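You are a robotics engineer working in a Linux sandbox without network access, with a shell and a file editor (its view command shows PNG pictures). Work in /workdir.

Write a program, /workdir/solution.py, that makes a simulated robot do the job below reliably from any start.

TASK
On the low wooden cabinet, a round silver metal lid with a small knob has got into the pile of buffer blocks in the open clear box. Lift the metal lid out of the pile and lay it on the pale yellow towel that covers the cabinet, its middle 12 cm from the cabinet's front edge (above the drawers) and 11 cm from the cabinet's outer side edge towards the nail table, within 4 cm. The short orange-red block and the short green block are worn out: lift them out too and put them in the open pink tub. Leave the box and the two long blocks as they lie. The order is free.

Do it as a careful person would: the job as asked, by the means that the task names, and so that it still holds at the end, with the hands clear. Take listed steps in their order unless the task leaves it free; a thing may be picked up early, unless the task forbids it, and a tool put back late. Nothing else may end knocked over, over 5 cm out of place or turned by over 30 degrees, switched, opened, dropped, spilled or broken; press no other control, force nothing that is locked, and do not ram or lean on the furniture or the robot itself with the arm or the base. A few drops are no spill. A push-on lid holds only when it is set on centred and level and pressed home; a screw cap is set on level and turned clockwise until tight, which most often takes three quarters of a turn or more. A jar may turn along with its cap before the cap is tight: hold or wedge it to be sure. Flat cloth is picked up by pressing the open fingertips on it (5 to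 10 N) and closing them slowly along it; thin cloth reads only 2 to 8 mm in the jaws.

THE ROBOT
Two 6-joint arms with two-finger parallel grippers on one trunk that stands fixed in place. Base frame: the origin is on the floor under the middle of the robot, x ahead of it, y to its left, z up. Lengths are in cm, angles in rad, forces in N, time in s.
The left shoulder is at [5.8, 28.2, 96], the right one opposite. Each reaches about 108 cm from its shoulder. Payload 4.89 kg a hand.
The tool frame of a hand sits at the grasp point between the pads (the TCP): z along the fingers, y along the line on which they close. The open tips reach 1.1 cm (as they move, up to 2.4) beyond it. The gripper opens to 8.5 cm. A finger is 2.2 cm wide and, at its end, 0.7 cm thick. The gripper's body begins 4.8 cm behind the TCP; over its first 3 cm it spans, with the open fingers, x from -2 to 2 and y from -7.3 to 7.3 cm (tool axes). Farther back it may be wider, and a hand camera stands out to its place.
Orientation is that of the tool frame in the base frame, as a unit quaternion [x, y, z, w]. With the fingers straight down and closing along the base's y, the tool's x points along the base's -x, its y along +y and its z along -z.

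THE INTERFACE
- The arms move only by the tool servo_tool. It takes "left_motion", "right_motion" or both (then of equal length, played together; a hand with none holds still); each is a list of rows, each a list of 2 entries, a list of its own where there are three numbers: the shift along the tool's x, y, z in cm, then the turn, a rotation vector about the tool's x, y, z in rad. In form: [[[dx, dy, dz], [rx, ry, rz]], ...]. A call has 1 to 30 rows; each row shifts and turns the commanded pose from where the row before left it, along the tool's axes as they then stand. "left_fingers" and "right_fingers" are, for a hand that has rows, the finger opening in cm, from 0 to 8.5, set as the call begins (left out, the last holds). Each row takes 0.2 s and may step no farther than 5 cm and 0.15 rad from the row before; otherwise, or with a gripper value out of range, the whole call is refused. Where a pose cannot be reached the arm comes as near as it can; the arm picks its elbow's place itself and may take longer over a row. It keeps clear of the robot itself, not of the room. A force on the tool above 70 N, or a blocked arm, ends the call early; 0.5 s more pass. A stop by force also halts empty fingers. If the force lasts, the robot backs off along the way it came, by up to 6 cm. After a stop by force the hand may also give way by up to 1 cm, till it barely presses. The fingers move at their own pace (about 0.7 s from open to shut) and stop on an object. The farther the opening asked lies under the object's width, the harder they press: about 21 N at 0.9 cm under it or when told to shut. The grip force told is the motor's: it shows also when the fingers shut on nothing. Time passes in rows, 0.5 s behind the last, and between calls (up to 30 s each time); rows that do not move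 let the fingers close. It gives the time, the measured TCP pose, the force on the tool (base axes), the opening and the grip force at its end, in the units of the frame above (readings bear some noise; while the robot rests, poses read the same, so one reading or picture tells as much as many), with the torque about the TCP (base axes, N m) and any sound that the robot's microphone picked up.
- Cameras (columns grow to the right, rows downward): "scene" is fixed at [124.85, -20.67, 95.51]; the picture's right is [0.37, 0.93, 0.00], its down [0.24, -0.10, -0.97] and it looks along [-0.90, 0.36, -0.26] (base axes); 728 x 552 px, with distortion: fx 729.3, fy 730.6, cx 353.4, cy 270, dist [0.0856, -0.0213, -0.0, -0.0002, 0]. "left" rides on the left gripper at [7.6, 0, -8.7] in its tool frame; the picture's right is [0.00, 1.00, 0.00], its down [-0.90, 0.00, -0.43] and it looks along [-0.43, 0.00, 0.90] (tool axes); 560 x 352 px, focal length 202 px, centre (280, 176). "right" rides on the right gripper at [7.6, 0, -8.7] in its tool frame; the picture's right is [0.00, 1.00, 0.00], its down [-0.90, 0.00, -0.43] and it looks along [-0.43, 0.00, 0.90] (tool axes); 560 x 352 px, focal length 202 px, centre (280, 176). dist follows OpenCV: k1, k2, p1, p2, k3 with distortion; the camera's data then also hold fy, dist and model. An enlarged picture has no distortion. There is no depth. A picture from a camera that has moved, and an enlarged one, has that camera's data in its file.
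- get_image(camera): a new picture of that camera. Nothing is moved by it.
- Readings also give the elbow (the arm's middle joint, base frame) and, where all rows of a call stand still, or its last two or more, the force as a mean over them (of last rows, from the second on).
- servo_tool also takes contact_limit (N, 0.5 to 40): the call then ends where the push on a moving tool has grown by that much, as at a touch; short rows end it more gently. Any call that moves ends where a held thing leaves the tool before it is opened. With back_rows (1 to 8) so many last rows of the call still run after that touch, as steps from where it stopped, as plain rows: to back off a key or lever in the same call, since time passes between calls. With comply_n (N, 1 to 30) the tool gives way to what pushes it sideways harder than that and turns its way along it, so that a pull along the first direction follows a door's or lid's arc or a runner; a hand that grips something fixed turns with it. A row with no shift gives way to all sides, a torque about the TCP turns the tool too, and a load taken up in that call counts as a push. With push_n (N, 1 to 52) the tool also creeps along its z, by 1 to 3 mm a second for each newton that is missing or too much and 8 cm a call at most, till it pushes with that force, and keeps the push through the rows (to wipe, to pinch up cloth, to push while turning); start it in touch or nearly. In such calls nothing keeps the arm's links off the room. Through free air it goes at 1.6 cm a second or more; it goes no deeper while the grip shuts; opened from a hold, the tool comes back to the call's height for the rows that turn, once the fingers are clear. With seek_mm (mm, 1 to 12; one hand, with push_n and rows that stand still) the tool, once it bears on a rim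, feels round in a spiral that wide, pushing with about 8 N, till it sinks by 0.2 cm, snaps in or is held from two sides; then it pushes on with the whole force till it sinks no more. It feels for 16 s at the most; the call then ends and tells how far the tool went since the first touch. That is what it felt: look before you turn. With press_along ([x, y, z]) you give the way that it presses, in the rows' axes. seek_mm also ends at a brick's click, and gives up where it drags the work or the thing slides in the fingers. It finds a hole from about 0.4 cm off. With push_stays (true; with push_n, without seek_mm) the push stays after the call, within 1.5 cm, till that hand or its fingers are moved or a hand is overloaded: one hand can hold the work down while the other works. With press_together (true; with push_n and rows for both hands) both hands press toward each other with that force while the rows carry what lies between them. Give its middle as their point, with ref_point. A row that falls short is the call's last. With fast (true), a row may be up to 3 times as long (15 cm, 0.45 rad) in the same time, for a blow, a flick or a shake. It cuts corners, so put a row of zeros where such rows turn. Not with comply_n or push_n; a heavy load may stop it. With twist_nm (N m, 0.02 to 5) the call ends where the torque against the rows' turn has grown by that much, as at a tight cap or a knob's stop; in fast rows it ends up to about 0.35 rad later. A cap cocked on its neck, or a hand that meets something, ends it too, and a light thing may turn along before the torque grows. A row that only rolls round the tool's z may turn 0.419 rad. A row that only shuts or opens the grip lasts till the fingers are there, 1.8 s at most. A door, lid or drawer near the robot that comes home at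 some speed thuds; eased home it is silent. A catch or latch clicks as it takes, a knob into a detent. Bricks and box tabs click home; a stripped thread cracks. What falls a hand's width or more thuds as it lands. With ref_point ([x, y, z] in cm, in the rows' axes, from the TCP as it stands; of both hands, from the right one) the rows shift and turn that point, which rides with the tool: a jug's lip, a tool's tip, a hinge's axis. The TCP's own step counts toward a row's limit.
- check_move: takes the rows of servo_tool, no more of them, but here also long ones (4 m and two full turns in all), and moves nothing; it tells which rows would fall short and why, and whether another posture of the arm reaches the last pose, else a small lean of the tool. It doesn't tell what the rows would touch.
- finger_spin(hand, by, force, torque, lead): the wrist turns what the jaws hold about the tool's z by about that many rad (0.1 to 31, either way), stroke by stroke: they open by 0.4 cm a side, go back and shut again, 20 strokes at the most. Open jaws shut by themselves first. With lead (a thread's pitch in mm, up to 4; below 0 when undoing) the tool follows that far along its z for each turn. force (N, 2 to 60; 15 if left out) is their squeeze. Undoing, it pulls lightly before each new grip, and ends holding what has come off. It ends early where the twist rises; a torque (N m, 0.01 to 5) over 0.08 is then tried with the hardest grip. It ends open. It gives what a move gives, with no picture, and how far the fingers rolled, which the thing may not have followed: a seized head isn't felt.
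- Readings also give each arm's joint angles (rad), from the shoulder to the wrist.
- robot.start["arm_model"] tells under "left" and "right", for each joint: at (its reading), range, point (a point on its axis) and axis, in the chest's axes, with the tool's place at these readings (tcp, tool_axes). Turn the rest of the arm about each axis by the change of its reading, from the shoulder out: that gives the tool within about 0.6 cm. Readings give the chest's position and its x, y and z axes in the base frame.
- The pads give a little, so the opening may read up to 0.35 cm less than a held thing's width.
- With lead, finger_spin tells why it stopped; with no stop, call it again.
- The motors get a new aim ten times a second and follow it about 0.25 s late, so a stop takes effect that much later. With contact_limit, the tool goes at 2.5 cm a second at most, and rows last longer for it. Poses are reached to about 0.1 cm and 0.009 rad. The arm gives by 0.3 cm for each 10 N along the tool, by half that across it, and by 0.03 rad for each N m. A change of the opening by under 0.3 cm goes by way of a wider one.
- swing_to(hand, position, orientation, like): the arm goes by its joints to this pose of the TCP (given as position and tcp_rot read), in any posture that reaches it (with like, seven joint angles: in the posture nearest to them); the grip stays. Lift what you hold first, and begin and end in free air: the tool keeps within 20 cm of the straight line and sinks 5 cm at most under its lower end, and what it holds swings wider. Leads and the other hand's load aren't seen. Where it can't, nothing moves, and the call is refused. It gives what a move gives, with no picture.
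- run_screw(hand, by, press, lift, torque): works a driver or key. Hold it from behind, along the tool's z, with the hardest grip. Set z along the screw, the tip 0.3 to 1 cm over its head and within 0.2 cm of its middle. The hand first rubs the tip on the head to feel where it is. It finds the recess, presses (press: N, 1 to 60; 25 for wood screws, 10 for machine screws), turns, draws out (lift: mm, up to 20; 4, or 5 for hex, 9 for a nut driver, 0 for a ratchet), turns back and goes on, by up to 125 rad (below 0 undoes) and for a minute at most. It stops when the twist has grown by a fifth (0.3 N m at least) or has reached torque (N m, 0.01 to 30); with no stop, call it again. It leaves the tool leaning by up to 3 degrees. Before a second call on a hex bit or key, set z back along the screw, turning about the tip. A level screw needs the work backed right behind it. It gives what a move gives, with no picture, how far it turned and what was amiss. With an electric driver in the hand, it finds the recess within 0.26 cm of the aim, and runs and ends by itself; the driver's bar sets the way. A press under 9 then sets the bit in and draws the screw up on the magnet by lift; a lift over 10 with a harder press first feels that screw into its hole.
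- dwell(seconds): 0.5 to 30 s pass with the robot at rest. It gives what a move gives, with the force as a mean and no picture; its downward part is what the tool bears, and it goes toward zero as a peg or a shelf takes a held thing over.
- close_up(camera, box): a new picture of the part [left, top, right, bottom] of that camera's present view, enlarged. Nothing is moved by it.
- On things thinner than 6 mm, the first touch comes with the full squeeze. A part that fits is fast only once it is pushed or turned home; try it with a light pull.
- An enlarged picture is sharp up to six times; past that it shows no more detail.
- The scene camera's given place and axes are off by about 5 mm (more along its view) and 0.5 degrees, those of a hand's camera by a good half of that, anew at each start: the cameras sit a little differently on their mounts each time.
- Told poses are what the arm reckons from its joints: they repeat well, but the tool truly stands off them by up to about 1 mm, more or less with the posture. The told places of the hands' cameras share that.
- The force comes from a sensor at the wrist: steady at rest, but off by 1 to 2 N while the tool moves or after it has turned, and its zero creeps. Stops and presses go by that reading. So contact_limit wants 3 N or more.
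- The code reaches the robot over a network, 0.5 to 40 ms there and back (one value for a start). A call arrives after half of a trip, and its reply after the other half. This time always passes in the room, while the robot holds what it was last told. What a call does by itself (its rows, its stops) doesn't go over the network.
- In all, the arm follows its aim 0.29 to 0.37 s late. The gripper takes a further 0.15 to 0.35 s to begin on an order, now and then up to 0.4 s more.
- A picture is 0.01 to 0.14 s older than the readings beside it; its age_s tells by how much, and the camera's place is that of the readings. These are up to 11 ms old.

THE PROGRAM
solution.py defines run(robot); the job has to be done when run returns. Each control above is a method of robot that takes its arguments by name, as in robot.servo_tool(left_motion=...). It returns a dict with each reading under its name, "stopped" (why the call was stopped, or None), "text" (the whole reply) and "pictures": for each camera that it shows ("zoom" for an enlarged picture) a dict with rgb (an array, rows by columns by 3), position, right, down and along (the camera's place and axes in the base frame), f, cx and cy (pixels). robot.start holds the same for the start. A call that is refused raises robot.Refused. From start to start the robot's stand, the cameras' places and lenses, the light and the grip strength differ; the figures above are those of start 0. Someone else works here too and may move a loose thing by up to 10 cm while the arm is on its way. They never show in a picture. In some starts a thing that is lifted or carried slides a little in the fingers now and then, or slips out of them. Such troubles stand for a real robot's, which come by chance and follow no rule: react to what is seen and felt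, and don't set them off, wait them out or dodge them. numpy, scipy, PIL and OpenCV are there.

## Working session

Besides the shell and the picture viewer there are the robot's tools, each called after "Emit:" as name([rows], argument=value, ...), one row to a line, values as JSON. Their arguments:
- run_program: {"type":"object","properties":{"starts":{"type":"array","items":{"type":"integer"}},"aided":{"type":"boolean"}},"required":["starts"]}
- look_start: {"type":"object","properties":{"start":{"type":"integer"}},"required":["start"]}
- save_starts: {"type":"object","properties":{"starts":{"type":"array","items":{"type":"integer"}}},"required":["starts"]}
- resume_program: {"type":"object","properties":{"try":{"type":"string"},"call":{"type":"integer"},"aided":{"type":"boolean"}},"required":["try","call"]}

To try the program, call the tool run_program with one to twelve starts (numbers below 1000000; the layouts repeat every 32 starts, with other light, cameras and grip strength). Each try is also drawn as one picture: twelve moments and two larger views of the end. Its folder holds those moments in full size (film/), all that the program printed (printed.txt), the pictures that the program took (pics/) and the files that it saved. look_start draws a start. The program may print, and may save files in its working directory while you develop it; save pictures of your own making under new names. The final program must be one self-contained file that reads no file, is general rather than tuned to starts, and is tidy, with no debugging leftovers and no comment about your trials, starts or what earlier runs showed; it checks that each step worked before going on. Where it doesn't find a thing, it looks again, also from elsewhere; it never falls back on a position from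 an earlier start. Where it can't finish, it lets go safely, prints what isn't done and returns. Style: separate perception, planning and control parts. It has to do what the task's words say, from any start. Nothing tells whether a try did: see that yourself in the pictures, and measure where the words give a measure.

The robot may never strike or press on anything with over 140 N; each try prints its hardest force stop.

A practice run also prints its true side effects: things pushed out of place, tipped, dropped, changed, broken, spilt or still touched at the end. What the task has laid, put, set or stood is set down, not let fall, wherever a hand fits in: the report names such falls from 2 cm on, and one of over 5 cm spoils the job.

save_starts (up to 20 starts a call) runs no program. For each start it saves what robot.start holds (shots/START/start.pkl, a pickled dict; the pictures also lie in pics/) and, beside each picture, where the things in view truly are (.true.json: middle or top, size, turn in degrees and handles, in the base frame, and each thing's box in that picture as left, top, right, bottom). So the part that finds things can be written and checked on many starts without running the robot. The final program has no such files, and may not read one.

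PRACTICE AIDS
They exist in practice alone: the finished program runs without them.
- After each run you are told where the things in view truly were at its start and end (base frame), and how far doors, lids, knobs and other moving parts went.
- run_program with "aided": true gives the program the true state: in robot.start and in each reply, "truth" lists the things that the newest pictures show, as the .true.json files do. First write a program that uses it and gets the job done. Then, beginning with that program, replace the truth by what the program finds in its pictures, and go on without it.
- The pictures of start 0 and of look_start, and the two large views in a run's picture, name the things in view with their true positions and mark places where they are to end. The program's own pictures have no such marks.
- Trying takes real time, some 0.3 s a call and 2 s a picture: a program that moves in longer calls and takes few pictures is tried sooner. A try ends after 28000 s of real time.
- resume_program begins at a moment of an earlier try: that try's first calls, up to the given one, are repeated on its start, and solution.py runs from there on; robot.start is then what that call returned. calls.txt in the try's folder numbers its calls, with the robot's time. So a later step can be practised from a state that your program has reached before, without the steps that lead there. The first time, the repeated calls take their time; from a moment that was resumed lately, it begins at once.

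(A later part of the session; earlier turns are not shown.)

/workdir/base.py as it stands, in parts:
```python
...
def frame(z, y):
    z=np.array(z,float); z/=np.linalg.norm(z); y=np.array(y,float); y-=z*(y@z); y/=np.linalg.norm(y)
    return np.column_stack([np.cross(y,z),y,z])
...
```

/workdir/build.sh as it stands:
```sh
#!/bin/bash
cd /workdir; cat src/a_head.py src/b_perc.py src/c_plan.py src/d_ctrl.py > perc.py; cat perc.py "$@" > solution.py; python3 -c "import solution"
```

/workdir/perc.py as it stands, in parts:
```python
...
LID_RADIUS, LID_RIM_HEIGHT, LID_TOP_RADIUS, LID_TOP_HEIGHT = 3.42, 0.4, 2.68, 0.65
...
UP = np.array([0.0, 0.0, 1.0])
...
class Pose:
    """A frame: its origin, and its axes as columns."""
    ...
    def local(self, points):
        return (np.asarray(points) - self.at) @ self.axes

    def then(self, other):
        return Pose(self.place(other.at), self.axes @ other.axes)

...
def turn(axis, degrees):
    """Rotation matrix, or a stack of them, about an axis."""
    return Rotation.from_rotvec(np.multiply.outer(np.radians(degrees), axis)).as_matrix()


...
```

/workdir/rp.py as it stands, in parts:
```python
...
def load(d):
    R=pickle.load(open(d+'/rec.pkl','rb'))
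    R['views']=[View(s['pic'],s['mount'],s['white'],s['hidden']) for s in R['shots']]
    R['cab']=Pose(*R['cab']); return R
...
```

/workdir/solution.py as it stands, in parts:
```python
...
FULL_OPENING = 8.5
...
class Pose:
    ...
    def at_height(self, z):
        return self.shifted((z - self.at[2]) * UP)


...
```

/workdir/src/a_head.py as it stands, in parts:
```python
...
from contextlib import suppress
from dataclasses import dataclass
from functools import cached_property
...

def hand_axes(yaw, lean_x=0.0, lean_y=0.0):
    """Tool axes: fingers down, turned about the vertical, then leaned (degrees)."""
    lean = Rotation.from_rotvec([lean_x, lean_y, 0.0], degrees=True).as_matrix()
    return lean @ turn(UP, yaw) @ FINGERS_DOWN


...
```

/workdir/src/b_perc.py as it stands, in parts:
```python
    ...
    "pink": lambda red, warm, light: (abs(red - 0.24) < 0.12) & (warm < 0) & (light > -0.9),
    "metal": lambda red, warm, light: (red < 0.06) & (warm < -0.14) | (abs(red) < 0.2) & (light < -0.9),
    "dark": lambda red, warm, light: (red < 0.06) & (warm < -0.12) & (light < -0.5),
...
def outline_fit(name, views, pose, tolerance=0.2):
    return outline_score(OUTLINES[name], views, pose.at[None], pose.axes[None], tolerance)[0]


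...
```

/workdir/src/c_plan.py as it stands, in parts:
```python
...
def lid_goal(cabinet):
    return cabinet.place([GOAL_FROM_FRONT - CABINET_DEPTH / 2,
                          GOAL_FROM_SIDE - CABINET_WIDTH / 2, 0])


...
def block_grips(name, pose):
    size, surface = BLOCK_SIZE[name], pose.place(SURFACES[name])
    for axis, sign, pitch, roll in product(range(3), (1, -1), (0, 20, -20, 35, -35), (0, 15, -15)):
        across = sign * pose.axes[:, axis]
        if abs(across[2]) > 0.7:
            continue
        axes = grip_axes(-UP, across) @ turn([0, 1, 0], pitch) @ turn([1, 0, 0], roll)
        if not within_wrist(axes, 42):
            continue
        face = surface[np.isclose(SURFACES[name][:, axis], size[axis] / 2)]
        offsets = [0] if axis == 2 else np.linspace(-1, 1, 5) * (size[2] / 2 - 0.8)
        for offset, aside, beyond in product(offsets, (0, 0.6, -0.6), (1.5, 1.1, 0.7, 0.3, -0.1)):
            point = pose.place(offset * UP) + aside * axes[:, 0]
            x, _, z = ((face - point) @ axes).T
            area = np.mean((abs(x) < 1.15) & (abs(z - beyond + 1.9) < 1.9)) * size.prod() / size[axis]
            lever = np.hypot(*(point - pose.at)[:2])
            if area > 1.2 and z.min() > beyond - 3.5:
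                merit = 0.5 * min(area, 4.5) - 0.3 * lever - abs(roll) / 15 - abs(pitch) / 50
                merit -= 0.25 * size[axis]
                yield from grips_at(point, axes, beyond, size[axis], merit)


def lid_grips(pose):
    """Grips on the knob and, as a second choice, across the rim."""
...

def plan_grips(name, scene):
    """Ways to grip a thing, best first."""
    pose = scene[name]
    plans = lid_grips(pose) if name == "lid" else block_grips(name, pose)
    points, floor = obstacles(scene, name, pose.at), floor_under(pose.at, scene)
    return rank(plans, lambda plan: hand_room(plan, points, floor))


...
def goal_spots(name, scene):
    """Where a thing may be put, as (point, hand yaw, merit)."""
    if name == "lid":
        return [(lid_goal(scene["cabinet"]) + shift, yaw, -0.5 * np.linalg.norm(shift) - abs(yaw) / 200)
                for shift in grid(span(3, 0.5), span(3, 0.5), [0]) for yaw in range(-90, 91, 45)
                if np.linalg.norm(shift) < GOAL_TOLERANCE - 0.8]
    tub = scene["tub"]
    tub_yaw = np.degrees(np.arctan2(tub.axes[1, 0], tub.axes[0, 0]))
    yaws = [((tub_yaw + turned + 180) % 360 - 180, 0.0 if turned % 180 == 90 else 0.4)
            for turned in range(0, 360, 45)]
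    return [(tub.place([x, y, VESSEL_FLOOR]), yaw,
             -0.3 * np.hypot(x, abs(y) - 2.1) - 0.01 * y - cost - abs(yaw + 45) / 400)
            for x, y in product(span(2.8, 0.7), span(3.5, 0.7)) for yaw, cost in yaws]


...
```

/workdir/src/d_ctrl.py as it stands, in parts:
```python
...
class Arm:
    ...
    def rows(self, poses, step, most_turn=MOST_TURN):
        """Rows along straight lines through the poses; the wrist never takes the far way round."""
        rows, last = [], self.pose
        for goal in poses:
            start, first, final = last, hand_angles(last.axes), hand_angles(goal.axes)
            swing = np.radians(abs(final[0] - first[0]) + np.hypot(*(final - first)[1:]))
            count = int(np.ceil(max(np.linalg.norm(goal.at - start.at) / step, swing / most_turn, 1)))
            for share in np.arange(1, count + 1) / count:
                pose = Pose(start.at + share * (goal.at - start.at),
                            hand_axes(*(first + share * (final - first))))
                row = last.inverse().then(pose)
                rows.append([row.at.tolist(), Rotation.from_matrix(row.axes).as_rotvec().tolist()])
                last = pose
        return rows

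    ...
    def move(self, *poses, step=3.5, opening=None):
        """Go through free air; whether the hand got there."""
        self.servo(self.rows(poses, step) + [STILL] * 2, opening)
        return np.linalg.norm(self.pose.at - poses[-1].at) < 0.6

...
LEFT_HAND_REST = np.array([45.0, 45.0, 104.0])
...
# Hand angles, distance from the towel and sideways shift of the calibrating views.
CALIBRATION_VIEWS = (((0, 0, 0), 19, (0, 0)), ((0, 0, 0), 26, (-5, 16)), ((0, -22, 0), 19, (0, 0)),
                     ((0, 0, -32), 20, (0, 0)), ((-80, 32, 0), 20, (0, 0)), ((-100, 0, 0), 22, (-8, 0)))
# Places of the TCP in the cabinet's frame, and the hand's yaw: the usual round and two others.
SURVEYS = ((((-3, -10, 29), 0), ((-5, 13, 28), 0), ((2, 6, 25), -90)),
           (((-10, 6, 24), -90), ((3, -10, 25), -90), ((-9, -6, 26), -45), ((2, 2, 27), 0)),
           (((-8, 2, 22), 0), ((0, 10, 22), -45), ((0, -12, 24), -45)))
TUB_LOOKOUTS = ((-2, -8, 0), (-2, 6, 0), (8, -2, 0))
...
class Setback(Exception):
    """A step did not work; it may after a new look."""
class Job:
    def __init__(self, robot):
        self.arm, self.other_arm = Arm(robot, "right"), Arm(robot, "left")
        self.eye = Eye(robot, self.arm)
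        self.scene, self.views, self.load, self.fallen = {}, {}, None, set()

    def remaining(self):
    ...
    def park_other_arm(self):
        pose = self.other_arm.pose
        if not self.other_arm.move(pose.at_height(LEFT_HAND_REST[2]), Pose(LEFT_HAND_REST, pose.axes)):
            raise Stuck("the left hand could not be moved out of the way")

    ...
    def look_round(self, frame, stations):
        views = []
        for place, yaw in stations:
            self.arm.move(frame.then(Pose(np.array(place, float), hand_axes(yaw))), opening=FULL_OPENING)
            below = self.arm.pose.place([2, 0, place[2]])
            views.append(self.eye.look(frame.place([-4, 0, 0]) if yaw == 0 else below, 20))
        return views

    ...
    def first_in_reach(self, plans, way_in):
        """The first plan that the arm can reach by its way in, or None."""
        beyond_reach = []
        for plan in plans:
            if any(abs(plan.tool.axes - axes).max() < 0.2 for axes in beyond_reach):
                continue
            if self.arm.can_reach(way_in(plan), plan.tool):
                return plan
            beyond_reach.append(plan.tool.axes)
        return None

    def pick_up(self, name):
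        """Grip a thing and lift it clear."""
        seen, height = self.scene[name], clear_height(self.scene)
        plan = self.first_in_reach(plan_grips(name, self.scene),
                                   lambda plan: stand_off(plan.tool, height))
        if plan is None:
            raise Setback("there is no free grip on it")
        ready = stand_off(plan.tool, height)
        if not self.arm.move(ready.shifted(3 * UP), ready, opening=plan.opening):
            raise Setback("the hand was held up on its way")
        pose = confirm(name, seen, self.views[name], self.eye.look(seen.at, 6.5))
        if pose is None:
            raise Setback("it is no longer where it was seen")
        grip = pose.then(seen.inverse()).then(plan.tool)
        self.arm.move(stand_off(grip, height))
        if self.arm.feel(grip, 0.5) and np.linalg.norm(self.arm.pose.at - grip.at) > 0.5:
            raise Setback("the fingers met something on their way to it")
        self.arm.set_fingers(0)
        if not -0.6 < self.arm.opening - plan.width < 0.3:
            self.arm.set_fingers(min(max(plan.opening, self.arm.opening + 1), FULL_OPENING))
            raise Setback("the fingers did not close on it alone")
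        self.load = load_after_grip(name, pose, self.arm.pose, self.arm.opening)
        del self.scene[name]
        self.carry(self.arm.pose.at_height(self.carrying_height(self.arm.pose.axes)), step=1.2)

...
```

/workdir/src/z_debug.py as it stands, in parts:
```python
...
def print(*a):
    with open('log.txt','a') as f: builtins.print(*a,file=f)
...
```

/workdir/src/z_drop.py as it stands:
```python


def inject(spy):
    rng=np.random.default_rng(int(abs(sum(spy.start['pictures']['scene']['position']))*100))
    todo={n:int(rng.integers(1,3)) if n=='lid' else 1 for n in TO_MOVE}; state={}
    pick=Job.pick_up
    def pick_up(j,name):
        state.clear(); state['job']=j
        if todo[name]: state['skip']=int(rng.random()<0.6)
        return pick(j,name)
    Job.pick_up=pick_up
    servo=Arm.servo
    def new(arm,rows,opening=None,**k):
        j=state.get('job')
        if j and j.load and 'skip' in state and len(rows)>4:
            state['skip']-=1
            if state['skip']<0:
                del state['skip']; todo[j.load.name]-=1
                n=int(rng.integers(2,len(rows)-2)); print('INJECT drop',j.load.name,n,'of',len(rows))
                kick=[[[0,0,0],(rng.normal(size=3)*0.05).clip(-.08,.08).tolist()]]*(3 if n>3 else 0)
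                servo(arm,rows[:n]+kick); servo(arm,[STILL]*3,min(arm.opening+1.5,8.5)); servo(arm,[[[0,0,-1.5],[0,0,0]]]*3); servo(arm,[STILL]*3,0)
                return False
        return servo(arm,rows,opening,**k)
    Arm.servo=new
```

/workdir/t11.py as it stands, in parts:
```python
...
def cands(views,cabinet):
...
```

```bash
cd /workdir && cat > t12.py <<'E'
from t11 import *
def one(d):
    R=load(d); o=[]; seen=[]
    for k,idx in enumerate(R['surveys']):
        vs=[R['views'][i] for i in idx]; T=R['shots'][idx[-1]]['truth']; c=np.array(T['plug']['centre'])
        key=np.r_[c,len(idx)*10,vs[0].eye.at]
        if any(abs(key-s).max()<1.5 for s in seen): continue
        seen.append(key); f,res=cands(vs,R['cab'])
        # also with the true lid masked out of the candidate places
        old=perc.over_cabinet; perc.over_cabinet=lambda cab,h:(lambda P:P[np.hypot(*(P-c)[:,:2].T)>6])(old(cab,h))
        f,res2=cands(vs,R['cab']); perc.over_cabinet=old
        for rim,s in res+res2:
            fl=rim.then(Pose(2*LID_RIM_HEIGHT*UP,turn([1,0,0],180)))
            per=[outline_fit('lid',[v],rim) for v in vs]
            o.append((d,k,np.linalg.norm(rim.at-c),outline_fit('lid',vs,rim),max(outline_fit('knob',vs,p) for p in (rim,fl)),abs(rim.axes[2,2]),per,R['cab'].local(rim.at)))
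    return o
with Pool(2) as P: O=sum(P.map(one,sys.argv[1:]),[])
pickle.dump(O,open('lidc.pkl','wb'))
bad=sorted([o for o in O if o[2]>=3.5],key=lambda o:-o[3]-0.3*o[4])
for o in bad[:25]: print(o[0][5:],o[1],np.array(o[2:6]),np.array(o[6]),o[7].round())
for key in (('runs/011_start2',8),('runs/011_start59',2),('runs/010_start2',2)):
    o=max([o for o in O if o[:2]==key and o[2]<2.2],key=lambda o:o[3]+.3*o[4]); print('T',o[0][5:],o[1],np.array(o[2:6]),np.array(o[6]))
E
OMP_NUM_THREADS=1 OPENBLAS_NUM_THREADS=1 python3 t12.py runs/010_* runs/011_*
```

```text
011_start3 1 [3.96 0.57 0.25 0.77] [0.35 0.82 0.55] [ 0. 19.  2.]
010_start59 0 [4.12 0.55 0.26 0.66] [0.37 0.79 0.5 ] [ 1. 19.  2.]
011_start0 0 [4.8  0.55 0.27 0.78] [0.36 0.78 0.52] [ 1. 19.  2.]
010_start2 0 [4.69 0.54 0.29 0.73] [0.33 0.82 0.47] [ 1. 19.  2.]
010_start3 0 [4.84 0.54 0.28 0.75] [0.3  0.78 0.55] [ 1. 19.  2.]
010_start0 11 [11.28  0.49  0.45  0.19] [0.   0.5  0.47] [-9. -3.  5.]
010_start0 12 [3.51 0.54 0.28 0.56] [0.   0.42 0.66] [-2.  5.  5.]
011_start5 1 [12.02  0.48  0.45  0.61] [0.   0.46 0.47] [-12.  19.   6.]
011_start8 0 [4.76 0.55 0.24 0.74] [0.32 0.76 0.56] [ 1. 19.  2.]
010_start0 11 [11.28  0.48  0.45  0.19] [0.   0.48 0.49] [-9. -3.  5.]
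010_start0 11 [11.27  0.48  0.45  0.18] [0.   0.49 0.47] [-9. -3.  5.]
011_start5 2 [3.83 0.52 0.32 0.6 ] [0.1  0.65 0.4 ] [-0. 10.  2.]
011_start5 0 [4.7  0.54 0.25 0.74] [0.32 0.78 0.51] [ 1. 19.  2.]
010_start2 0 [3.71 0.56 0.17 0.81] [0.67 0.55 0.43] [ 0. 19.  3.]
010_start0 11 [11.4   0.48  0.44  0.16] [0.   0.54 0.39] [-9. -3.  5.]
010_start5 0 [4.73 0.54 0.24 0.73] [0.34 0.8  0.48] [ 1. 19.  2.]
011_start8 2 [22.77  0.48  0.41  0.61] [0.   0.44 0.48] [-12.  19.   6.]
010_start0 12 [4.31 0.54 0.2  0.56] [0.   0.41 0.68] [-2.  6.  6.]
010_start0 6 [18.    0.52  0.29  0.16] [0.45 0.09 0.36 0.56] [12. -8.  4.]
010_start0 11 [11.48  0.47  0.44  0.16] [0.   0.53 0.38] [-9. -3.  5.]
010_start0 6 [18.08  0.52  0.27  0.16] [0.47 0.09 0.34 0.56] [12. -8.  3.]
011_start7 2 [33.34  0.48  0.4   0.62] [0.   0.37 0.51] [-12.  19.   6.]
010_start0 12 [4.2  0.54 0.21 0.56] [0.   0.38 0.69] [-2.  6.  5.]
011_start6 0 [4.25 0.53 0.22 0.66] [0.31 0.74 0.53] [ 1. 19.  2.]
010_start0 11 [11.2   0.46  0.44  0.19] [0.   0.47 0.45] [-9. -3.  5.]
T 011_start2 8 [1.21 0.48 0.37 0.73] [0.37 0.34 0.63]
T 011_start59 2 [1.6  0.49 0.46 0.69] [0.35 0.38 0.69]
T 010_start2 2 [1.55 0.56 0.49 0.54] [0.53 0.   0.3  0.48]
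```

View /workdir/start0/pics/000_scene.png

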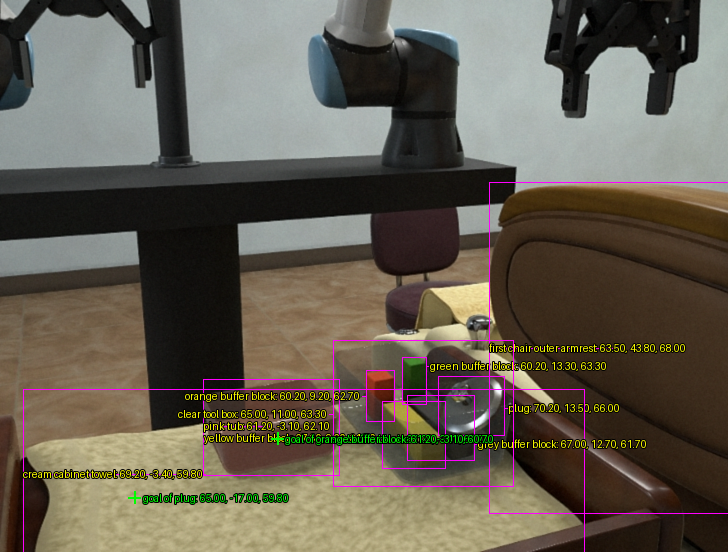

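```bash
cd /workdir && python3 lg2.py runs/011_start0 runs/011_start3 | cut -c1-200
```

```text
== runs/011_start0

#23 S lid 70,14,66 t36 | gre 60,13,64 t0 | ora 60,9,63 t0; P1 70 12 68 -58 36 1 o3.7; P1 65 -17 63 0 0 0 o3.4; INJECT drop lid 5 of 17; 
#42 S lid 70,0,62 t178 | gre 60,13,64 t0 | ora 60,9,63 t0; XP1 70 0 64 -119 -1 2 o8.5; the metal lid: the fingers met something on their way to it; 
#55 S same; P1 60 13 66 -86 0 0 o3.7; P1 61 -5 66 -91 0 0 o3.3; INJECT drop green 2 of 14; 
#73 S lid 70,0,62 t177 | gre 60,8,68 t0 | ora 60,9,62 t0; P1 60 8 70 -82 0 0 o3.7; P1 61 -5 65 -90 0 0 o3.3; 
#96 S lid 70,0,62 t177 | gre 61,-5,63 t0 | ora 60,9,63 t0; P1 60 9 66 -89 0 0 o4.1; P1 61 -1 66 -91 0 0 o3.7; INJECT drop orange 7 of 10; 
#114 S lid 70,0,62 t177 | gre 61,-5,63 t0 | ora 64,-2,62 t90; P1 64 -2 63 0 0 0 o5.5; P1 61 -1 63 -91 0 0 o5.9; 
#137 S lid 70,0,62 t178 | gre 61,-5,63 t0 | ora 61,-1,62 t90; XP1 70 1 64 -120 -2 1 o8.5; the metal lid: the fingers met something on their way to it; 
#150 S lid 70,0,61 t178 | gre 61,-5,63 t0 | ora 61,-1,62 t90; P1 71 0 63 -46 21 23 o7.7; INJECT drop lid 5 of 9; 
#167 S lid 71,-1,62 t140 | gre 61,-5,63 t0 | ora 61,-1,62 t90; P1 71 -2 64 -105 10 17 o7.7; P1 65 -17 63 0 0 -30 o7.9; TUB False; P1 65 -17 63 0 0 -30 o7.9; 
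#193 S lid 65,-17,62 t177 | gre 61,-5,63 t0 | ora 61,-1,62 t90; done: the lid lies at its place on the towel and both short blocks are in the tub; 
== runs/011_start3

#23 S lid 65,19,66 t36 | gre 55,18,63 t0 | ora 55,14,63 t0; P1 65 17 68 -59 36 1 o3.7; INJECT drop lid 3 of 7; 
#40 S lid 66,18,66 t35 | gre 55,18,63 t0 | ora 55,14,63 t0; P1 66 17 68 -59 35 0 o3.7; P1 60 -12 64 0 0 0 o3.4; INJECT drop lid 8 of 17; 
#58 S lid 66,3,61 t4 | gre 55,18,63 t0 | ora 55,14,63 t0; P1 55 18 66 -86 0 0 o3.7; P1 56 0 66 -90 0 0 o3.3; INJECT drop green 7 of 14; 
#76 S lid 66,3,61 t4 | gre 56,0,61 t90 | ora 55,14,63 t0; P1 56 0 63 -93 0 0 o3.7; P1 56 1 64 -89 0 0 o3.3; 
#99 S lid 66,3,61 t3 | gre 56,1,61 t90 | ora 55,14,63 t0; P1 55 14 66 -91 0 0 o4.1; P1 53 0 66 1 0 0 o3.7; INJECT drop orange 8 of 15; 
#117 S lid 66,3,61 t3 | gre 56,1,61 t90 | ora 58,4,63 t0; P1 58 4 66 5 0 0 o4.1; P1 58 4 66 0 0 0 o3.7; 
#140 S lid 66,3,61 t4 | gre 56,1,61 t90 | ora 58,4,63 t0; P1 66 3 63 -45 -1 4 o3.7; P1 60 -12 64 0 0 0 o3.4; the metal lid: it has slid in the fingers; HELD True lid [ 60.02 -11.94  64.06] t0 err [0.2
#170 S lid 60,-12,61 t0 | gre 56,1,61 t90 | ora 58,4,63 t0; done: the lid lies at its place on the towel and both short blocks are in the tub; 
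```

```bash
cd /workdir && python3 - <<'E'
def sub(p,old,new):
    s=open(p).read(); assert s.count(old)==1,(p,old,s.count(old)); open(p,'w').write(s.replace(old,new))
sub('src/a_head.py','from dataclasses import dataclass','from dataclasses import dataclass, replace')
sub('src/c_plan.py','''def plan_grips(name, scene):
    """Ways to grip a thing, best first."""
    pose = scene[name]
    plans = lid_grips(pose) if name == "lid" else block_grips(name, pose)
''','''def plan_grips(name, scene, failed):
    """Ways to grip a thing, best first; those like the failed tool poses come later."""
    def failures(tool):
        return sum(np.linalg.norm(tool.at - other.at) < 1.0 and alike(tool.axes, other.axes)
                   for other in failed)

    pose = scene[name]
    plans = [replace(plan, merit=plan.merit - failures(plan.tool))
             for plan in (lid_grips(pose) if name == "lid" else block_grips(name, pose))]
''')
sub('src/a_head.py','''def hand_axes(yaw''','''def alike(axes, other_axes):
    return abs(axes - other_axes).max() < 0.2


def hand_axes(yaw''')
sub('src/d_ctrl.py','''            if any(abs(plan.tool.axes - axes).max() < 0.2 for axes in beyond_reach):''','''            if any(alike(plan.tool.axes, axes) for axes in beyond_reach):''')
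sub('src/d_ctrl.py','''plan_grips(name, self.scene),''','''plan_grips(name, self.scene, self.failed_grips),''')
sub('src/d_ctrl.py','''        self.scene, self.views, self.load, self.fallen = {}, {}, None, set()
''','''        self.scene, self.views, self.load = {}, {}, None
        self.fallen, self.failed_grips = set(), []
''')
sub('src/d_ctrl.py','''            raise Setback("the fingers met something on their way to it")''','''            self.failed_grips.append(grip)
            raise Setback("the fingers met something on their way to it")''')
sub('src/d_ctrl.py','''            raise Setback("the fingers did not close on it alone")''','''            self.failed_grips.append(grip)
            raise Setback("the fingers did not close on it alone")''')
sub('src/d_ctrl.py','''the usual round and two others.''','''the usual round, then others.''')
sub('src/d_ctrl.py','''           (((-8, 2, 22), 0), ((0, 10, 22), -45), ((0, -12, 24), -45)))''','''           (((7, -15, 23), -115), ((7, -5, 23), -115), ((7, 5, 23), -115)),
           (((-8, 2, 22), 0), ((0, 10, 22), -45), ((0, -12, 24), -45)))''')
E
./build.sh src/z_debug.py src/z_drop.py; awk 'length>100{print FILENAME": "FNR": "length}' src/[a-d]*.py
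```

```text
src/b_perc.py: 15: 104
src/c_plan.py: 162: 102
src/c_plan.py: 253: 104
src/d_ctrl.py: 31: 102
src/d_ctrl.py: 108: 104
src/d_ctrl.py: 162: 103
src/d_ctrl.py: 197: 105
```

Emit:
run_program(starts=[2,59,0,11], aided=true)

```text
start 2: the program ran to its end; ended at 476 s after 250 calls; force stops 0; side effects: buffer orange was dropped, not set down; green buffer block was let fall 2 cm into its place; orange buffer block was let fall 7 cm into its place; picture: runs/012_start2/film.png
truly, at the start (base frame, cm): plug middle [70.2, 18.5, 66.0], turned 1.0 degrees; cream cabinet towel middle [69.2, 1.6, 59.8], its own corners [[52.7, -20.2, 59.8], [82.7, -20.5, 60.1], [84.3, 21.7, 59.8], [54.4, 22.3, 59.8]], 100% lying open; green buffer block middle [60.2, 18.3, 63.3], turned 0.0 degrees; pink tub middle [61.2, 1.9, 62.1], turned 0.0 degrees; orange buffer block middle [60.2, 14.2, 62.7], turned 0.0 degrees; first chair outer armrest middle [63.5, 48.8, 68.0], turned to -0.0 degrees (shut 0.0, open 100.0); grey buffer block middle [67.0, 17.7, 61.7], turned 1.0 degrees; clear tool box middle [65.0, 16.0, 63.3], turned 0.0 degrees; yellow buffer block middle [67.0, 14.6, 61.7], turned 0.0 degrees
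truly, at the end (base frame, cm): plug middle [64.9, -11.9, 61.4], turned 167.0 degrees; cream cabinet towel middle [69.1, 1.6, 59.8], its own corners [[52.7, -20.2, 59.8], [82.7, -20.5, 60.1], [84.3, 21.7, 59.8], [54.4, 22.3, 59.8]], 100% lying open; green buffer block middle [58.4, 19.3, 63.5], turned 12.0 degrees; pink tub middle [60.8, 2.0, 62.1], turned -1.0 degrees; orange buffer block middle [60.2, 3.6, 61.7], turned 45.0 degrees; yellow buffer block middle [67.6, 15.9, 61.7], turned 8.0 degrees; clear tool box middle [65.0, 16.0, 63.3], turned 0.0 degrees; grey buffer block middle [66.4, 19.8, 61.7], turned 0.0 degrees; first cabinet top drawer middle [66.1, 1.3, 49.8], slid to 0.0 (shut 0.0, open 26.0); first chair outer armrest middle [63.5, 48.8, 68.0], turned to -0.0 degrees (shut 0.0, open 100.0)
truly, parts that move: first chair outer armrest turns from 0 (shut) to 100 (open) degrees: -0 at the start, -0 to -0 on the way, -0 at the end; first cabinet top drawer slides from 0 (shut) to 260 (open) mm: 0 at the start, 0 to 0 on the way, 0 at the end; first cabinet second drawer slides from 0 (shut) to 260 (open) mm: 0 at the start, 0 to 0 on the way, 0 at the end; first cabinet third drawer slides from 0 (shut) to 260 (open) mm: 0 at the start, 0 to 0 on the way, 0 at the end

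start 59: the program ran to its end; ended at 339 s after 188 calls; force stops 0; side effects: none; picture: runs/012_start59/film.png
truly, at the start (base frame, cm): plug middle [70.2, 8.5, 66.0], turned 1.0 degrees; cream cabinet towel middle [69.2, -8.4, 59.8], its own corners [[52.7, -30.2, 59.8], [82.7, -30.5, 60.1], [84.3, 11.7, 59.8], [54.4, 12.3, 59.8]], 100% lying open; green buffer block middle [60.2, 8.3, 63.3], turned 0.0 degrees; pink tub middle [61.2, -8.1, 62.1], turned 0.0 degrees; orange buffer block middle [60.2, 4.2, 62.7], turned 0.0 degrees; first chair outer armrest middle [63.5, 38.8, 68.0], turned to -0.0 degrees (shut 0.0, open 100.0); clear tool box middle [65.0, 6.0, 63.3], turned 0.0 degrees; grey buffer block middle [67.0, 7.7, 61.7], turned 1.0 degrees; yellow buffer block middle [67.0, 4.6, 61.7], turned 0.0 degrees; first cabinet top drawer middle [66.1, -8.7, 49.8], slid to 0.0 (shut 0.0, open 26.0)
truly, at the end (base frame, cm): plug middle [65.0, -22.3, 61.3], turned 135.0 degrees; cream cabinet towel middle [69.2, -8.4, 59.8], its own corners [[52.7, -30.2, 59.8], [82.7, -30.5, 60.1], [84.3, 11.7, 59.8], [54.4, 12.3, 59.8]], 100% lying open; green buffer block middle [60.5, -8.9, 61.4], turned -3.0 degrees; pink tub middle [60.2, -8.3, 62.1], turned -2.0 degrees; orange buffer block middle [60.3, -4.8, 62.7], turned -92.0 degrees; yellow buffer block middle [67.0, 4.9, 61.7], turned -3.0 degrees; clear tool box middle [65.1, 6.3, 63.3], turned -4.0 degrees; grey buffer block middle [67.1, 7.8, 61.7], turned -2.0 degrees; first cabinet top drawer middle [66.1, -8.7, 49.8], slid to 0.0 (shut 0.0, open 26.0); first chair outer armrest middle [63.5, 38.8, 68.0], turned to -0.0 degrees (shut 0.0, open 100.0)
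truly, parts that move: first chair outer armrest turns from 0 (shut) to 100 (open) degrees: -0 at the start, -0 to -0 on the way, -0 at the end; first cabinet top drawer slides from 0 (shut) to 260 (open) mm: 0 at the start, 0 to 0 on the way, 0 at the end; first cabinet second drawer slides from 0 (shut) to 260 (open) mm: 0 at the start, 0 to 0 on the way, 0 at the end; first cabinet third drawer slides from 0 (shut) to 260 (open) mm: 0 at the start, 0 to 0 on the way, 0 at the end

start 0: the program ran to its end; ended at 455 s after 204 calls; force stops 0; side effects: buffer orange was dropped, not set down; orange buffer block was let fall 7 cm into its place; picture: runs/012_start0/film.png
truly, at the start (base frame, cm): plug middle [70.2, 13.5, 66.0], turned 1.0 degrees; cream cabinet towel middle [69.2, -3.4, 59.8], its own corners [[52.7, -25.2, 59.8], [82.7, -25.5, 60.1], [84.3, 16.7, 59.8], [54.4, 17.3, 59.8]], 100% lying open; green buffer block middle [60.2, 13.3, 63.3], turned 0.0 degrees; pink tub middle [61.2, -3.1, 62.1], turned 0.0 degrees; orange buffer block middle [60.2, 9.2, 62.7], turned 0.0 degrees; first chair outer armrest middle [63.5, 43.8, 68.0], turned to -0.0 degrees (shut 0.0, open 100.0); grey buffer block middle [67.0, 12.7, 61.7], turned 1.0 degrees; clear tool box middle [65.0, 11.0, 63.3], turned 0.0 degrees; yellow buffer block middle [67.0, 9.6, 61.7], turned 0.0 degrees
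truly, at the end (base frame, cm): plug middle [64.8, -17.0, 61.3], turned 17.0 degrees; cream cabinet towel middle [69.1, -3.4, 59.8], its own corners [[52.7, -25.2, 59.8], [82.7, -25.5, 60.1], [84.1, 16.7, 59.8], [54.4, 17.3, 59.8]], 100% lying open; green buffer block middle [61.2, -3.7, 61.4], turned -1.0 degrees; pink tub middle [61.2, -3.0, 62.1], turned 0.0 degrees; orange buffer block middle [59.5, 8.3, 62.7], turned 2.0 degrees; yellow buffer block middle [67.9, 11.0, 61.7], turned -1.0 degrees; clear tool box middle [66.1, 12.3, 63.3], turned 1.0 degrees; grey buffer block middle [67.8, 14.0, 61.7], turned 3.0 degrees; first cabinet top drawer middle [66.1, -3.7, 49.8], slid to 0.0 (shut 0.0, open 26.0); first chair outer armrest middle [63.5, 43.8, 68.0], turned to -0.0 degrees (shut 0.0, open 100.0)
truly, parts that move: first chair outer armrest turns from 0 (shut) to 100 (open) degrees: -0 at the start, -0 to -0 on the way, -0 at the end; first cabinet top drawer slides from 0 (shut) to 260 (open) mm: 0 at the start, 0 to 0 on the way, 0 at the end; first cabinet second drawer slides from 0 (shut) to 260 (open) mm: 0 at the start, 0 to 0 on the way, 0 at the end; first cabinet third drawer slides from 0 (shut) to 260 (open) mm: 0 at the start, 0 to 0 on the way, 0 at the end

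start 11: the program ran to its end; ended at 312 s after 166 calls; force stops 0; side effects: buffer green was dropped, not set down; green buffer block was let fall 6 cm into its place; picture: runs/012_start11/film.png
truly, at the start (base frame, cm): plug middle [65.2, 18.5, 66.0], turned 1.0 degrees; cream cabinet towel middle [64.2, 1.6, 59.8], its own corners [[47.7, -20.2, 59.8], [77.7, -20.5, 60.1], [79.3, 21.7, 59.8], [49.4, 22.3, 59.8]], 100% lying open; green buffer block middle [55.2, 18.3, 63.3], turned 0.0 degrees; pink tub middle [56.2, 1.9, 62.1], turned 0.0 degrees; orange buffer block middle [55.2, 14.2, 62.7], turned 0.0 degrees; first chair outer armrest middle [58.5, 48.8, 68.0], turned to -0.0 degrees (shut 0.0, open 100.0); grey buffer block middle [62.0, 17.7, 61.7], turned 1.0 degrees; clear tool box middle [60.0, 16.0, 63.3], turned 0.0 degrees; yellow buffer block middle [62.0, 14.6, 61.7], turned 0.0 degrees; first cabinet top drawer middle [61.1, 1.3, 49.8], slid to 0.0 (shut 0.0, open 26.0)
truly, at the end (base frame, cm): plug middle [59.7, -12.0, 61.4], turned 120.0 degrees; cream cabinet towel middle [64.2, 1.6, 59.8], its own corners [[47.7, -20.2, 59.8], [77.7, -20.5, 60.1], [79.3, 21.7, 59.8], [49.4, 22.3, 59.8]], 100% lying open; green buffer block middle [56.8, 0.7, 61.4], turned 177.0 degrees; pink tub middle [56.2, 1.8, 62.1], turned 1.0 degrees; orange buffer block middle [55.9, 5.0, 61.6], turned -89.0 degrees; yellow buffer block middle [62.0, 14.5, 61.7], turned 0.0 degrees; clear tool box middle [60.0, 15.9, 63.3], turned 0.0 degrees; grey buffer block middle [62.0, 17.6, 61.7], turned 1.0 degrees; first cabinet top drawer middle [61.1, 1.3, 49.8], slid to 0.0 (shut 0.0, open 26.0); first chair outer armrest middle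 [58.5, 48.8, 68.0], turned to -0.0 degrees (shut 0.0, open 100.0)
truly, parts that move: first chair outer armrest turns from 0 (shut) to 100 (open) degrees: -0 at the start, -0 to -0 on the way, -0 at the end; first cabinet top drawer slides from 0 (shut) to 260 (open) mm: 0 at the start, 0 to 0 on the way, 0 at the end; first cabinet second drawer slides from 0 (shut) to 260 (open) mm: 0 at the start, 0 to 0 on the way, 0 at the end; first cabinet third drawer slides from 0 (shut) to 260 (open) mm: 0 at the start, 0 to 0 on the way, 0 at the end
```

```bash
cd /workdir && python3 lg2.py runs/012_start0 runs/012_start2 runs/012_start11 | cut -c1-230
```

```text
== runs/012_start0

#23 S lid 70,14,66 t37 | gre 60,13,63 t0 | ora 60,9,63 t0; P1 70 12 68 -59 37 1 o3.7; P1 65 -17 63 0 0 0 o3.4; INJECT drop lid 5 of 17; 
#42 S lid 70,1,61 t180 | gre 60,13,63 t0 | ora 60,9,63 t0; P1 71 1 64 -45 10 11 o8.5; INJECT drop lid 5 of 9; 
#59 S lid 71,2,61 t178 | gre 60,13,63 t0 | ora 60,9,63 t0; P1 60 13 66 -85 0 0 o3.7; P1 61 -5 66 -90 0 0 o3.3; INJECT drop green 4 of 14; 
#77 S lid 71,1,61 t179 | gre 63,-4,61 t90 | ora 60,9,63 t0; P1 62 -3 63 -50 0 0 o3.7; P1 61 -2 64 -90 0 0 o3.3; 
#100 S lid 71,2,62 t178 | gre 61,-4,61 t90 | ora 60,9,63 t0; P1 60 9 66 -89 0 0 o4.1; INJECT drop orange 6 of 9; 
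#117 S lid 71,1,61 t178 | gre 61,-4,61 t90 | ora 58,7,63 t0; P1 59 7 65 -83 -2 15 o3.3; the orange-red block: the fingers met something on their way to it; 
#129 S lid 71,2,61 t178 | gre 61,-4,61 t90 | ora 59,7,63 t0; P1 71 1 63 -45 20 23 o7.7; P1 65 -17 63 0 0 30 o7.9; 
#152 S lid 65,-17,62 t176 | gre 61,-4,61 t90 | ora 59,7,63 t0; P1 59 7 66 97 -2 15 o3.3; the orange-red block: the fingers met something on their way to it; 
#165 S lid 65,-17,62 t176 | gre 61,-4,61 t90 | ora 59,8,63 t0; P1 59 8 64 95 -1 15 o3.3; the orange-red block: the fingers met something on their way to it; 
#177 S lid 65,-17,61 t176 | gre 61,-4,61 t90 | ora 59,8,63 t0; P1 60 8 65 -86 -1 15 o3.3; the orange-red block: the fingers met something on their way to it; 
#189 S lid 65,-17,62 t176 | gre 61,-4,61 t90 | ora 59,8,63 t0; P1 60 8 67 -85 -1 15 o3.3; the orange-red block: the fingers did not close on it alone; 
#203 S lid 65,-17,62 t176 | gre 61,-4,61 t90 | ora 60,8,63 t0; not done: the orange-red block was not seen in the pink tub; 
== runs/012_start2

#23 S lid 70,19,66 t36 | gre 60,18,64 t0 | ora 60,14,63 t0; P1 70 17 68 -58 36 1 o3.7; P1 65 -12 64 0 0 0 o3.4; INJECT drop lid 4 of 17; 
#42 S lid 70,15,64 t79 | gre 60,18,64 t0 | ora 60,14,63 t0; XXP1 70 16 65 -87 -4 0 o3.7; XXP1 65 -13 64 90 -60 0 o3.4; INJECT drop lid 17 of 33; 
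#78 S gre 60,18,64 t0 | ora 60,14,63 t0 | lid 69,0,63 t56; P1 60 18 66 -87 0 0 o3.7; INJECT drop green 4 of 9; 
#109 S gre 58,19,64 t38 | ora 60,14,63 t0 | lid 69,0,63 t47; P0 None; the green block: there is no free grip on it; 
#129 S gre 58,19,64 t38 | ora 60,14,63 t0 | lid 69,0,63 t49; P1 60 14 66 -89 0 0 o4.1; P1 61 0 66 -90 0 0 o3.7; INJECT drop orange 7 of 12; 
#161 S gre 58,19,64 t40 | ora 59,4,62 t90 | lid 69,0,63 t56 ERR0.0 t46; P1 60 2 64 -69 0 0 o3.3; P1 62 2 64 -45 0 0 o3.7; 
#198 S gre 59,19,64 t40 | ora 60,4,62 t90 | lid 68,0,63 t54 ERR0.2 t45; XXXXP1 70 0 65 1 0 24 o3.7; P1 64 -12 64 0 0 -30 o3.4; 
#225 S lid 65,-12,61 t2 | gre 58,19,64 t40 | ora 60,4,62 t90; P0 None; the green block: there is no free grip on it; 
#231 S lid 65,-12,61 t0 | gre 58,19,64 t40 | ora 60,4,62 t90; P0 None; the green block: there is no free grip on it; 
#237 S lid 65,-12,61 t1 | gre 59,19,64 t140 | ora 60,4,62 t90; P0 None; the green block: there is no free grip on it; 
#243 S lid 65,-12,61 t1 | gre 58,19,64 t141 | ora 60,4,62 t90; P0 None; the green block: there is no free grip on it; 
#249 S lid 65,-12,61 t2 | gre 58,19,64 t40 | ora 60,4,62 t90; not done: the green block was not seen in the pink tub; 
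== runs/012_start11

#23 S lid 65,19,66 t36 | gre 55,18,63 t0 | ora 55,14,63 t0; P1 65 17 68 -58 36 1 o3.7; P1 60 -12 63 0 0 0 o3.4; INJECT drop lid 11 of 17; 
#41 S lid 65,-3,61 t3 | gre 55,18,64 t0 | ora 55,14,63 t0; P1 65 -3 63 -45 0 3 o3.7; P1 60 -12 63 0 0 0 o3.4; INJECT drop lid 5 of 9; 
#60 S lid 65,-9,61 t2 | gre 55,18,64 t0 | ora 55,14,63 t0; P1 55 18 66 -86 0 0 o3.7; P1 56 0 66 -90 0 0 o3.3; INJECT drop green 8 of 14; 
#78 S lid 65,-9,61 t1 | gre 55,0,61 t90 | ora 55,14,63 t0; P1 55 0 63 50 0 0 o3.7; P1 56 0 63 -89 0 0 o3.3; 
#101 S lid 65,-9,61 t4 | gre 56,1,61 t90 | ora 55,14,63 t0; P1 55 14 66 -89 0 0 o4.1; P1 56 5 66 -89 0 0 o3.7; INJECT drop orange 4 of 9; 
#119 S lid 65,-9,61 t2 | gre 57,1,61 t90 | ora 53,2,62 t90; P1 54 2 63 4 0 0 o6.3; P1 56 5 63 -89 0 0 o5.9; 
#142 S lid 65,-9,61 t2 | gre 57,1,61 t90 | ora 56,5,62 t90; P1 65 -9 63 -45 -1 2 o3.7; P1 60 -12 63 0 0 0 o3.4; 
#165 S lid 60,-12,61 t0 | gre 57,1,61 t90 | ora 56,5,62 t90; done: the lid lies at its place on the towel and both short blocks are in the tub; 
```

```bash
cd /workdir && python3 - <<'E'
def sub(p,old,new):
    s=open(p).read(); assert s.count(old)==1,(p,old,s.count(old)); open(p,'w').write(s.replace(old,new))
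sub('src/b_perc.py','''    "metal": lambda red, warm, light: (red < 0.06) & (warm < -0.14) | (abs(red) < 0.2) & (light < -0.9),''',
'''    "metal": lambda red, warm, light: ((red < 0.06) & (warm < -0.14)
                                       | (abs(red) < 0.2) & (light < -0.9)),''')
sub('src/c_plan.py','''            area = np.mean((abs(x) < 1.15) & (abs(z - beyond + 1.9) < 1.9)) * size.prod() / size[axis]
''','''            under_pad = (abs(x) < 1.15) & (abs(z - beyond + 1.9) < 1.9)
            area = under_pad.mean() * size.prod() / size[axis]
''')
sub('src/c_plan.py','''        return [(lid_goal(scene["cabinet"]) + shift, yaw, -0.5 * np.linalg.norm(shift) - abs(yaw) / 200)
''','''        goal = lid_goal(scene["cabinet"])
        return [(goal + shift, yaw, -0.5 * np.linalg.norm(shift) - abs(yaw) / 200)
''')
sub('src/d_ctrl.py','''            count = int(np.ceil(max(np.linalg.norm(goal.at - start.at) / step, swing / most_turn, 1)))
''','''            length = np.linalg.norm(goal.at - start.at)
            count = int(np.ceil(max(length / step, swing / most_turn, 1)))
''')
sub('src/d_ctrl.py','''CALIBRATION_VIEWS = (((0, 0, 0), 19, (0, 0)), ((0, 0, 0), 26, (-5, 16)), ((0, -22, 0), 19, (0, 0)),
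                     ((0, 0, -32), 20, (0, 0)), ((-80, 32, 0), 20, (0, 0)), ((-100, 0, 0), 22, (-8, 0)))''',
'''CALIBRATION_VIEWS = (((0, 0, 0), 19, (0, 0)), ((0, 0, 0), 26, (-5, 16)),
                     ((0, -22, 0), 19, (0, 0)), ((0, 0, -32), 20, (0, 0)),
                     ((-80, 32, 0), 20, (0, 0)), ((-100, 0, 0), 22, (-8, 0)))''')
sub('src/d_ctrl.py','''        pose = self.other_arm.pose
        if not self.other_arm.move(pose.at_height(LEFT_HAND_REST[2]), Pose(LEFT_HAND_REST, pose.axes)):''',
'''        raised = self.other_arm.pose.at_height(LEFT_HAND_REST[2])
        if not self.other_arm.move(raised, Pose(LEFT_HAND_REST, raised.axes)):''')
sub('src/d_ctrl.py','''            self.arm.move(frame.then(Pose(np.array(place, float), hand_axes(yaw))), opening=FULL_OPENING)
''','''            station = frame.then(Pose(np.array(place, float), hand_axes(yaw)))
            self.arm.move(station, opening=FULL_OPENING)
''')
E
./build.sh; grep -n -B4 '^# =====' solution.py | grep -v '=====' | head -40; python3 -m pyflakes solution.py 2>&1 | head; python3 -m pycodestyle --max-line-length=100 solution.py 2>&1 | head; ./build.sh src/z_debug.py
```

```text
14-import numpy as np
15-from scipy.optimize import least_squares
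16-from scipy.spatial.transform import Rotation
17-
19-# The task and the sizes of things
--
35-
36-CAMERA_ON_TOOL = np.array([7.6, 0.0, -8.7])
37-FULL_OPENING = 8.5
38-
40-# Geometry
--
160-    palm = (np.array([0, 0, -15.0]), np.array([7.6, 9.0, 16.0]))
161-    return boxes + [links, palm]
162-
163-
165-# Perception
--
676-    score, slide = best_of(best_of(coarse)[1] + fine)
677-    return slid(*slide) if score > best_of(fine)[0] + 0.03 else None
678-
679-
681-# Planning
--
982-    rise = height + 3.0 - tool.at[2]
983-    return tool.shifted(-tool.axes[:, 2] * max(4.0, rise / -tool.axes[2, 2]))
984-
985-
987-# Control
--
1080-    def look_at_load(self, load):
1081-        return View(self.picture(self.arm.pose.place(load.pose.at), 7), self.mount, self.white, [])
1082-
1083-
1085-# The job
python3.13: No module named pyflakes
python3.13: No module named pycodestyle
```

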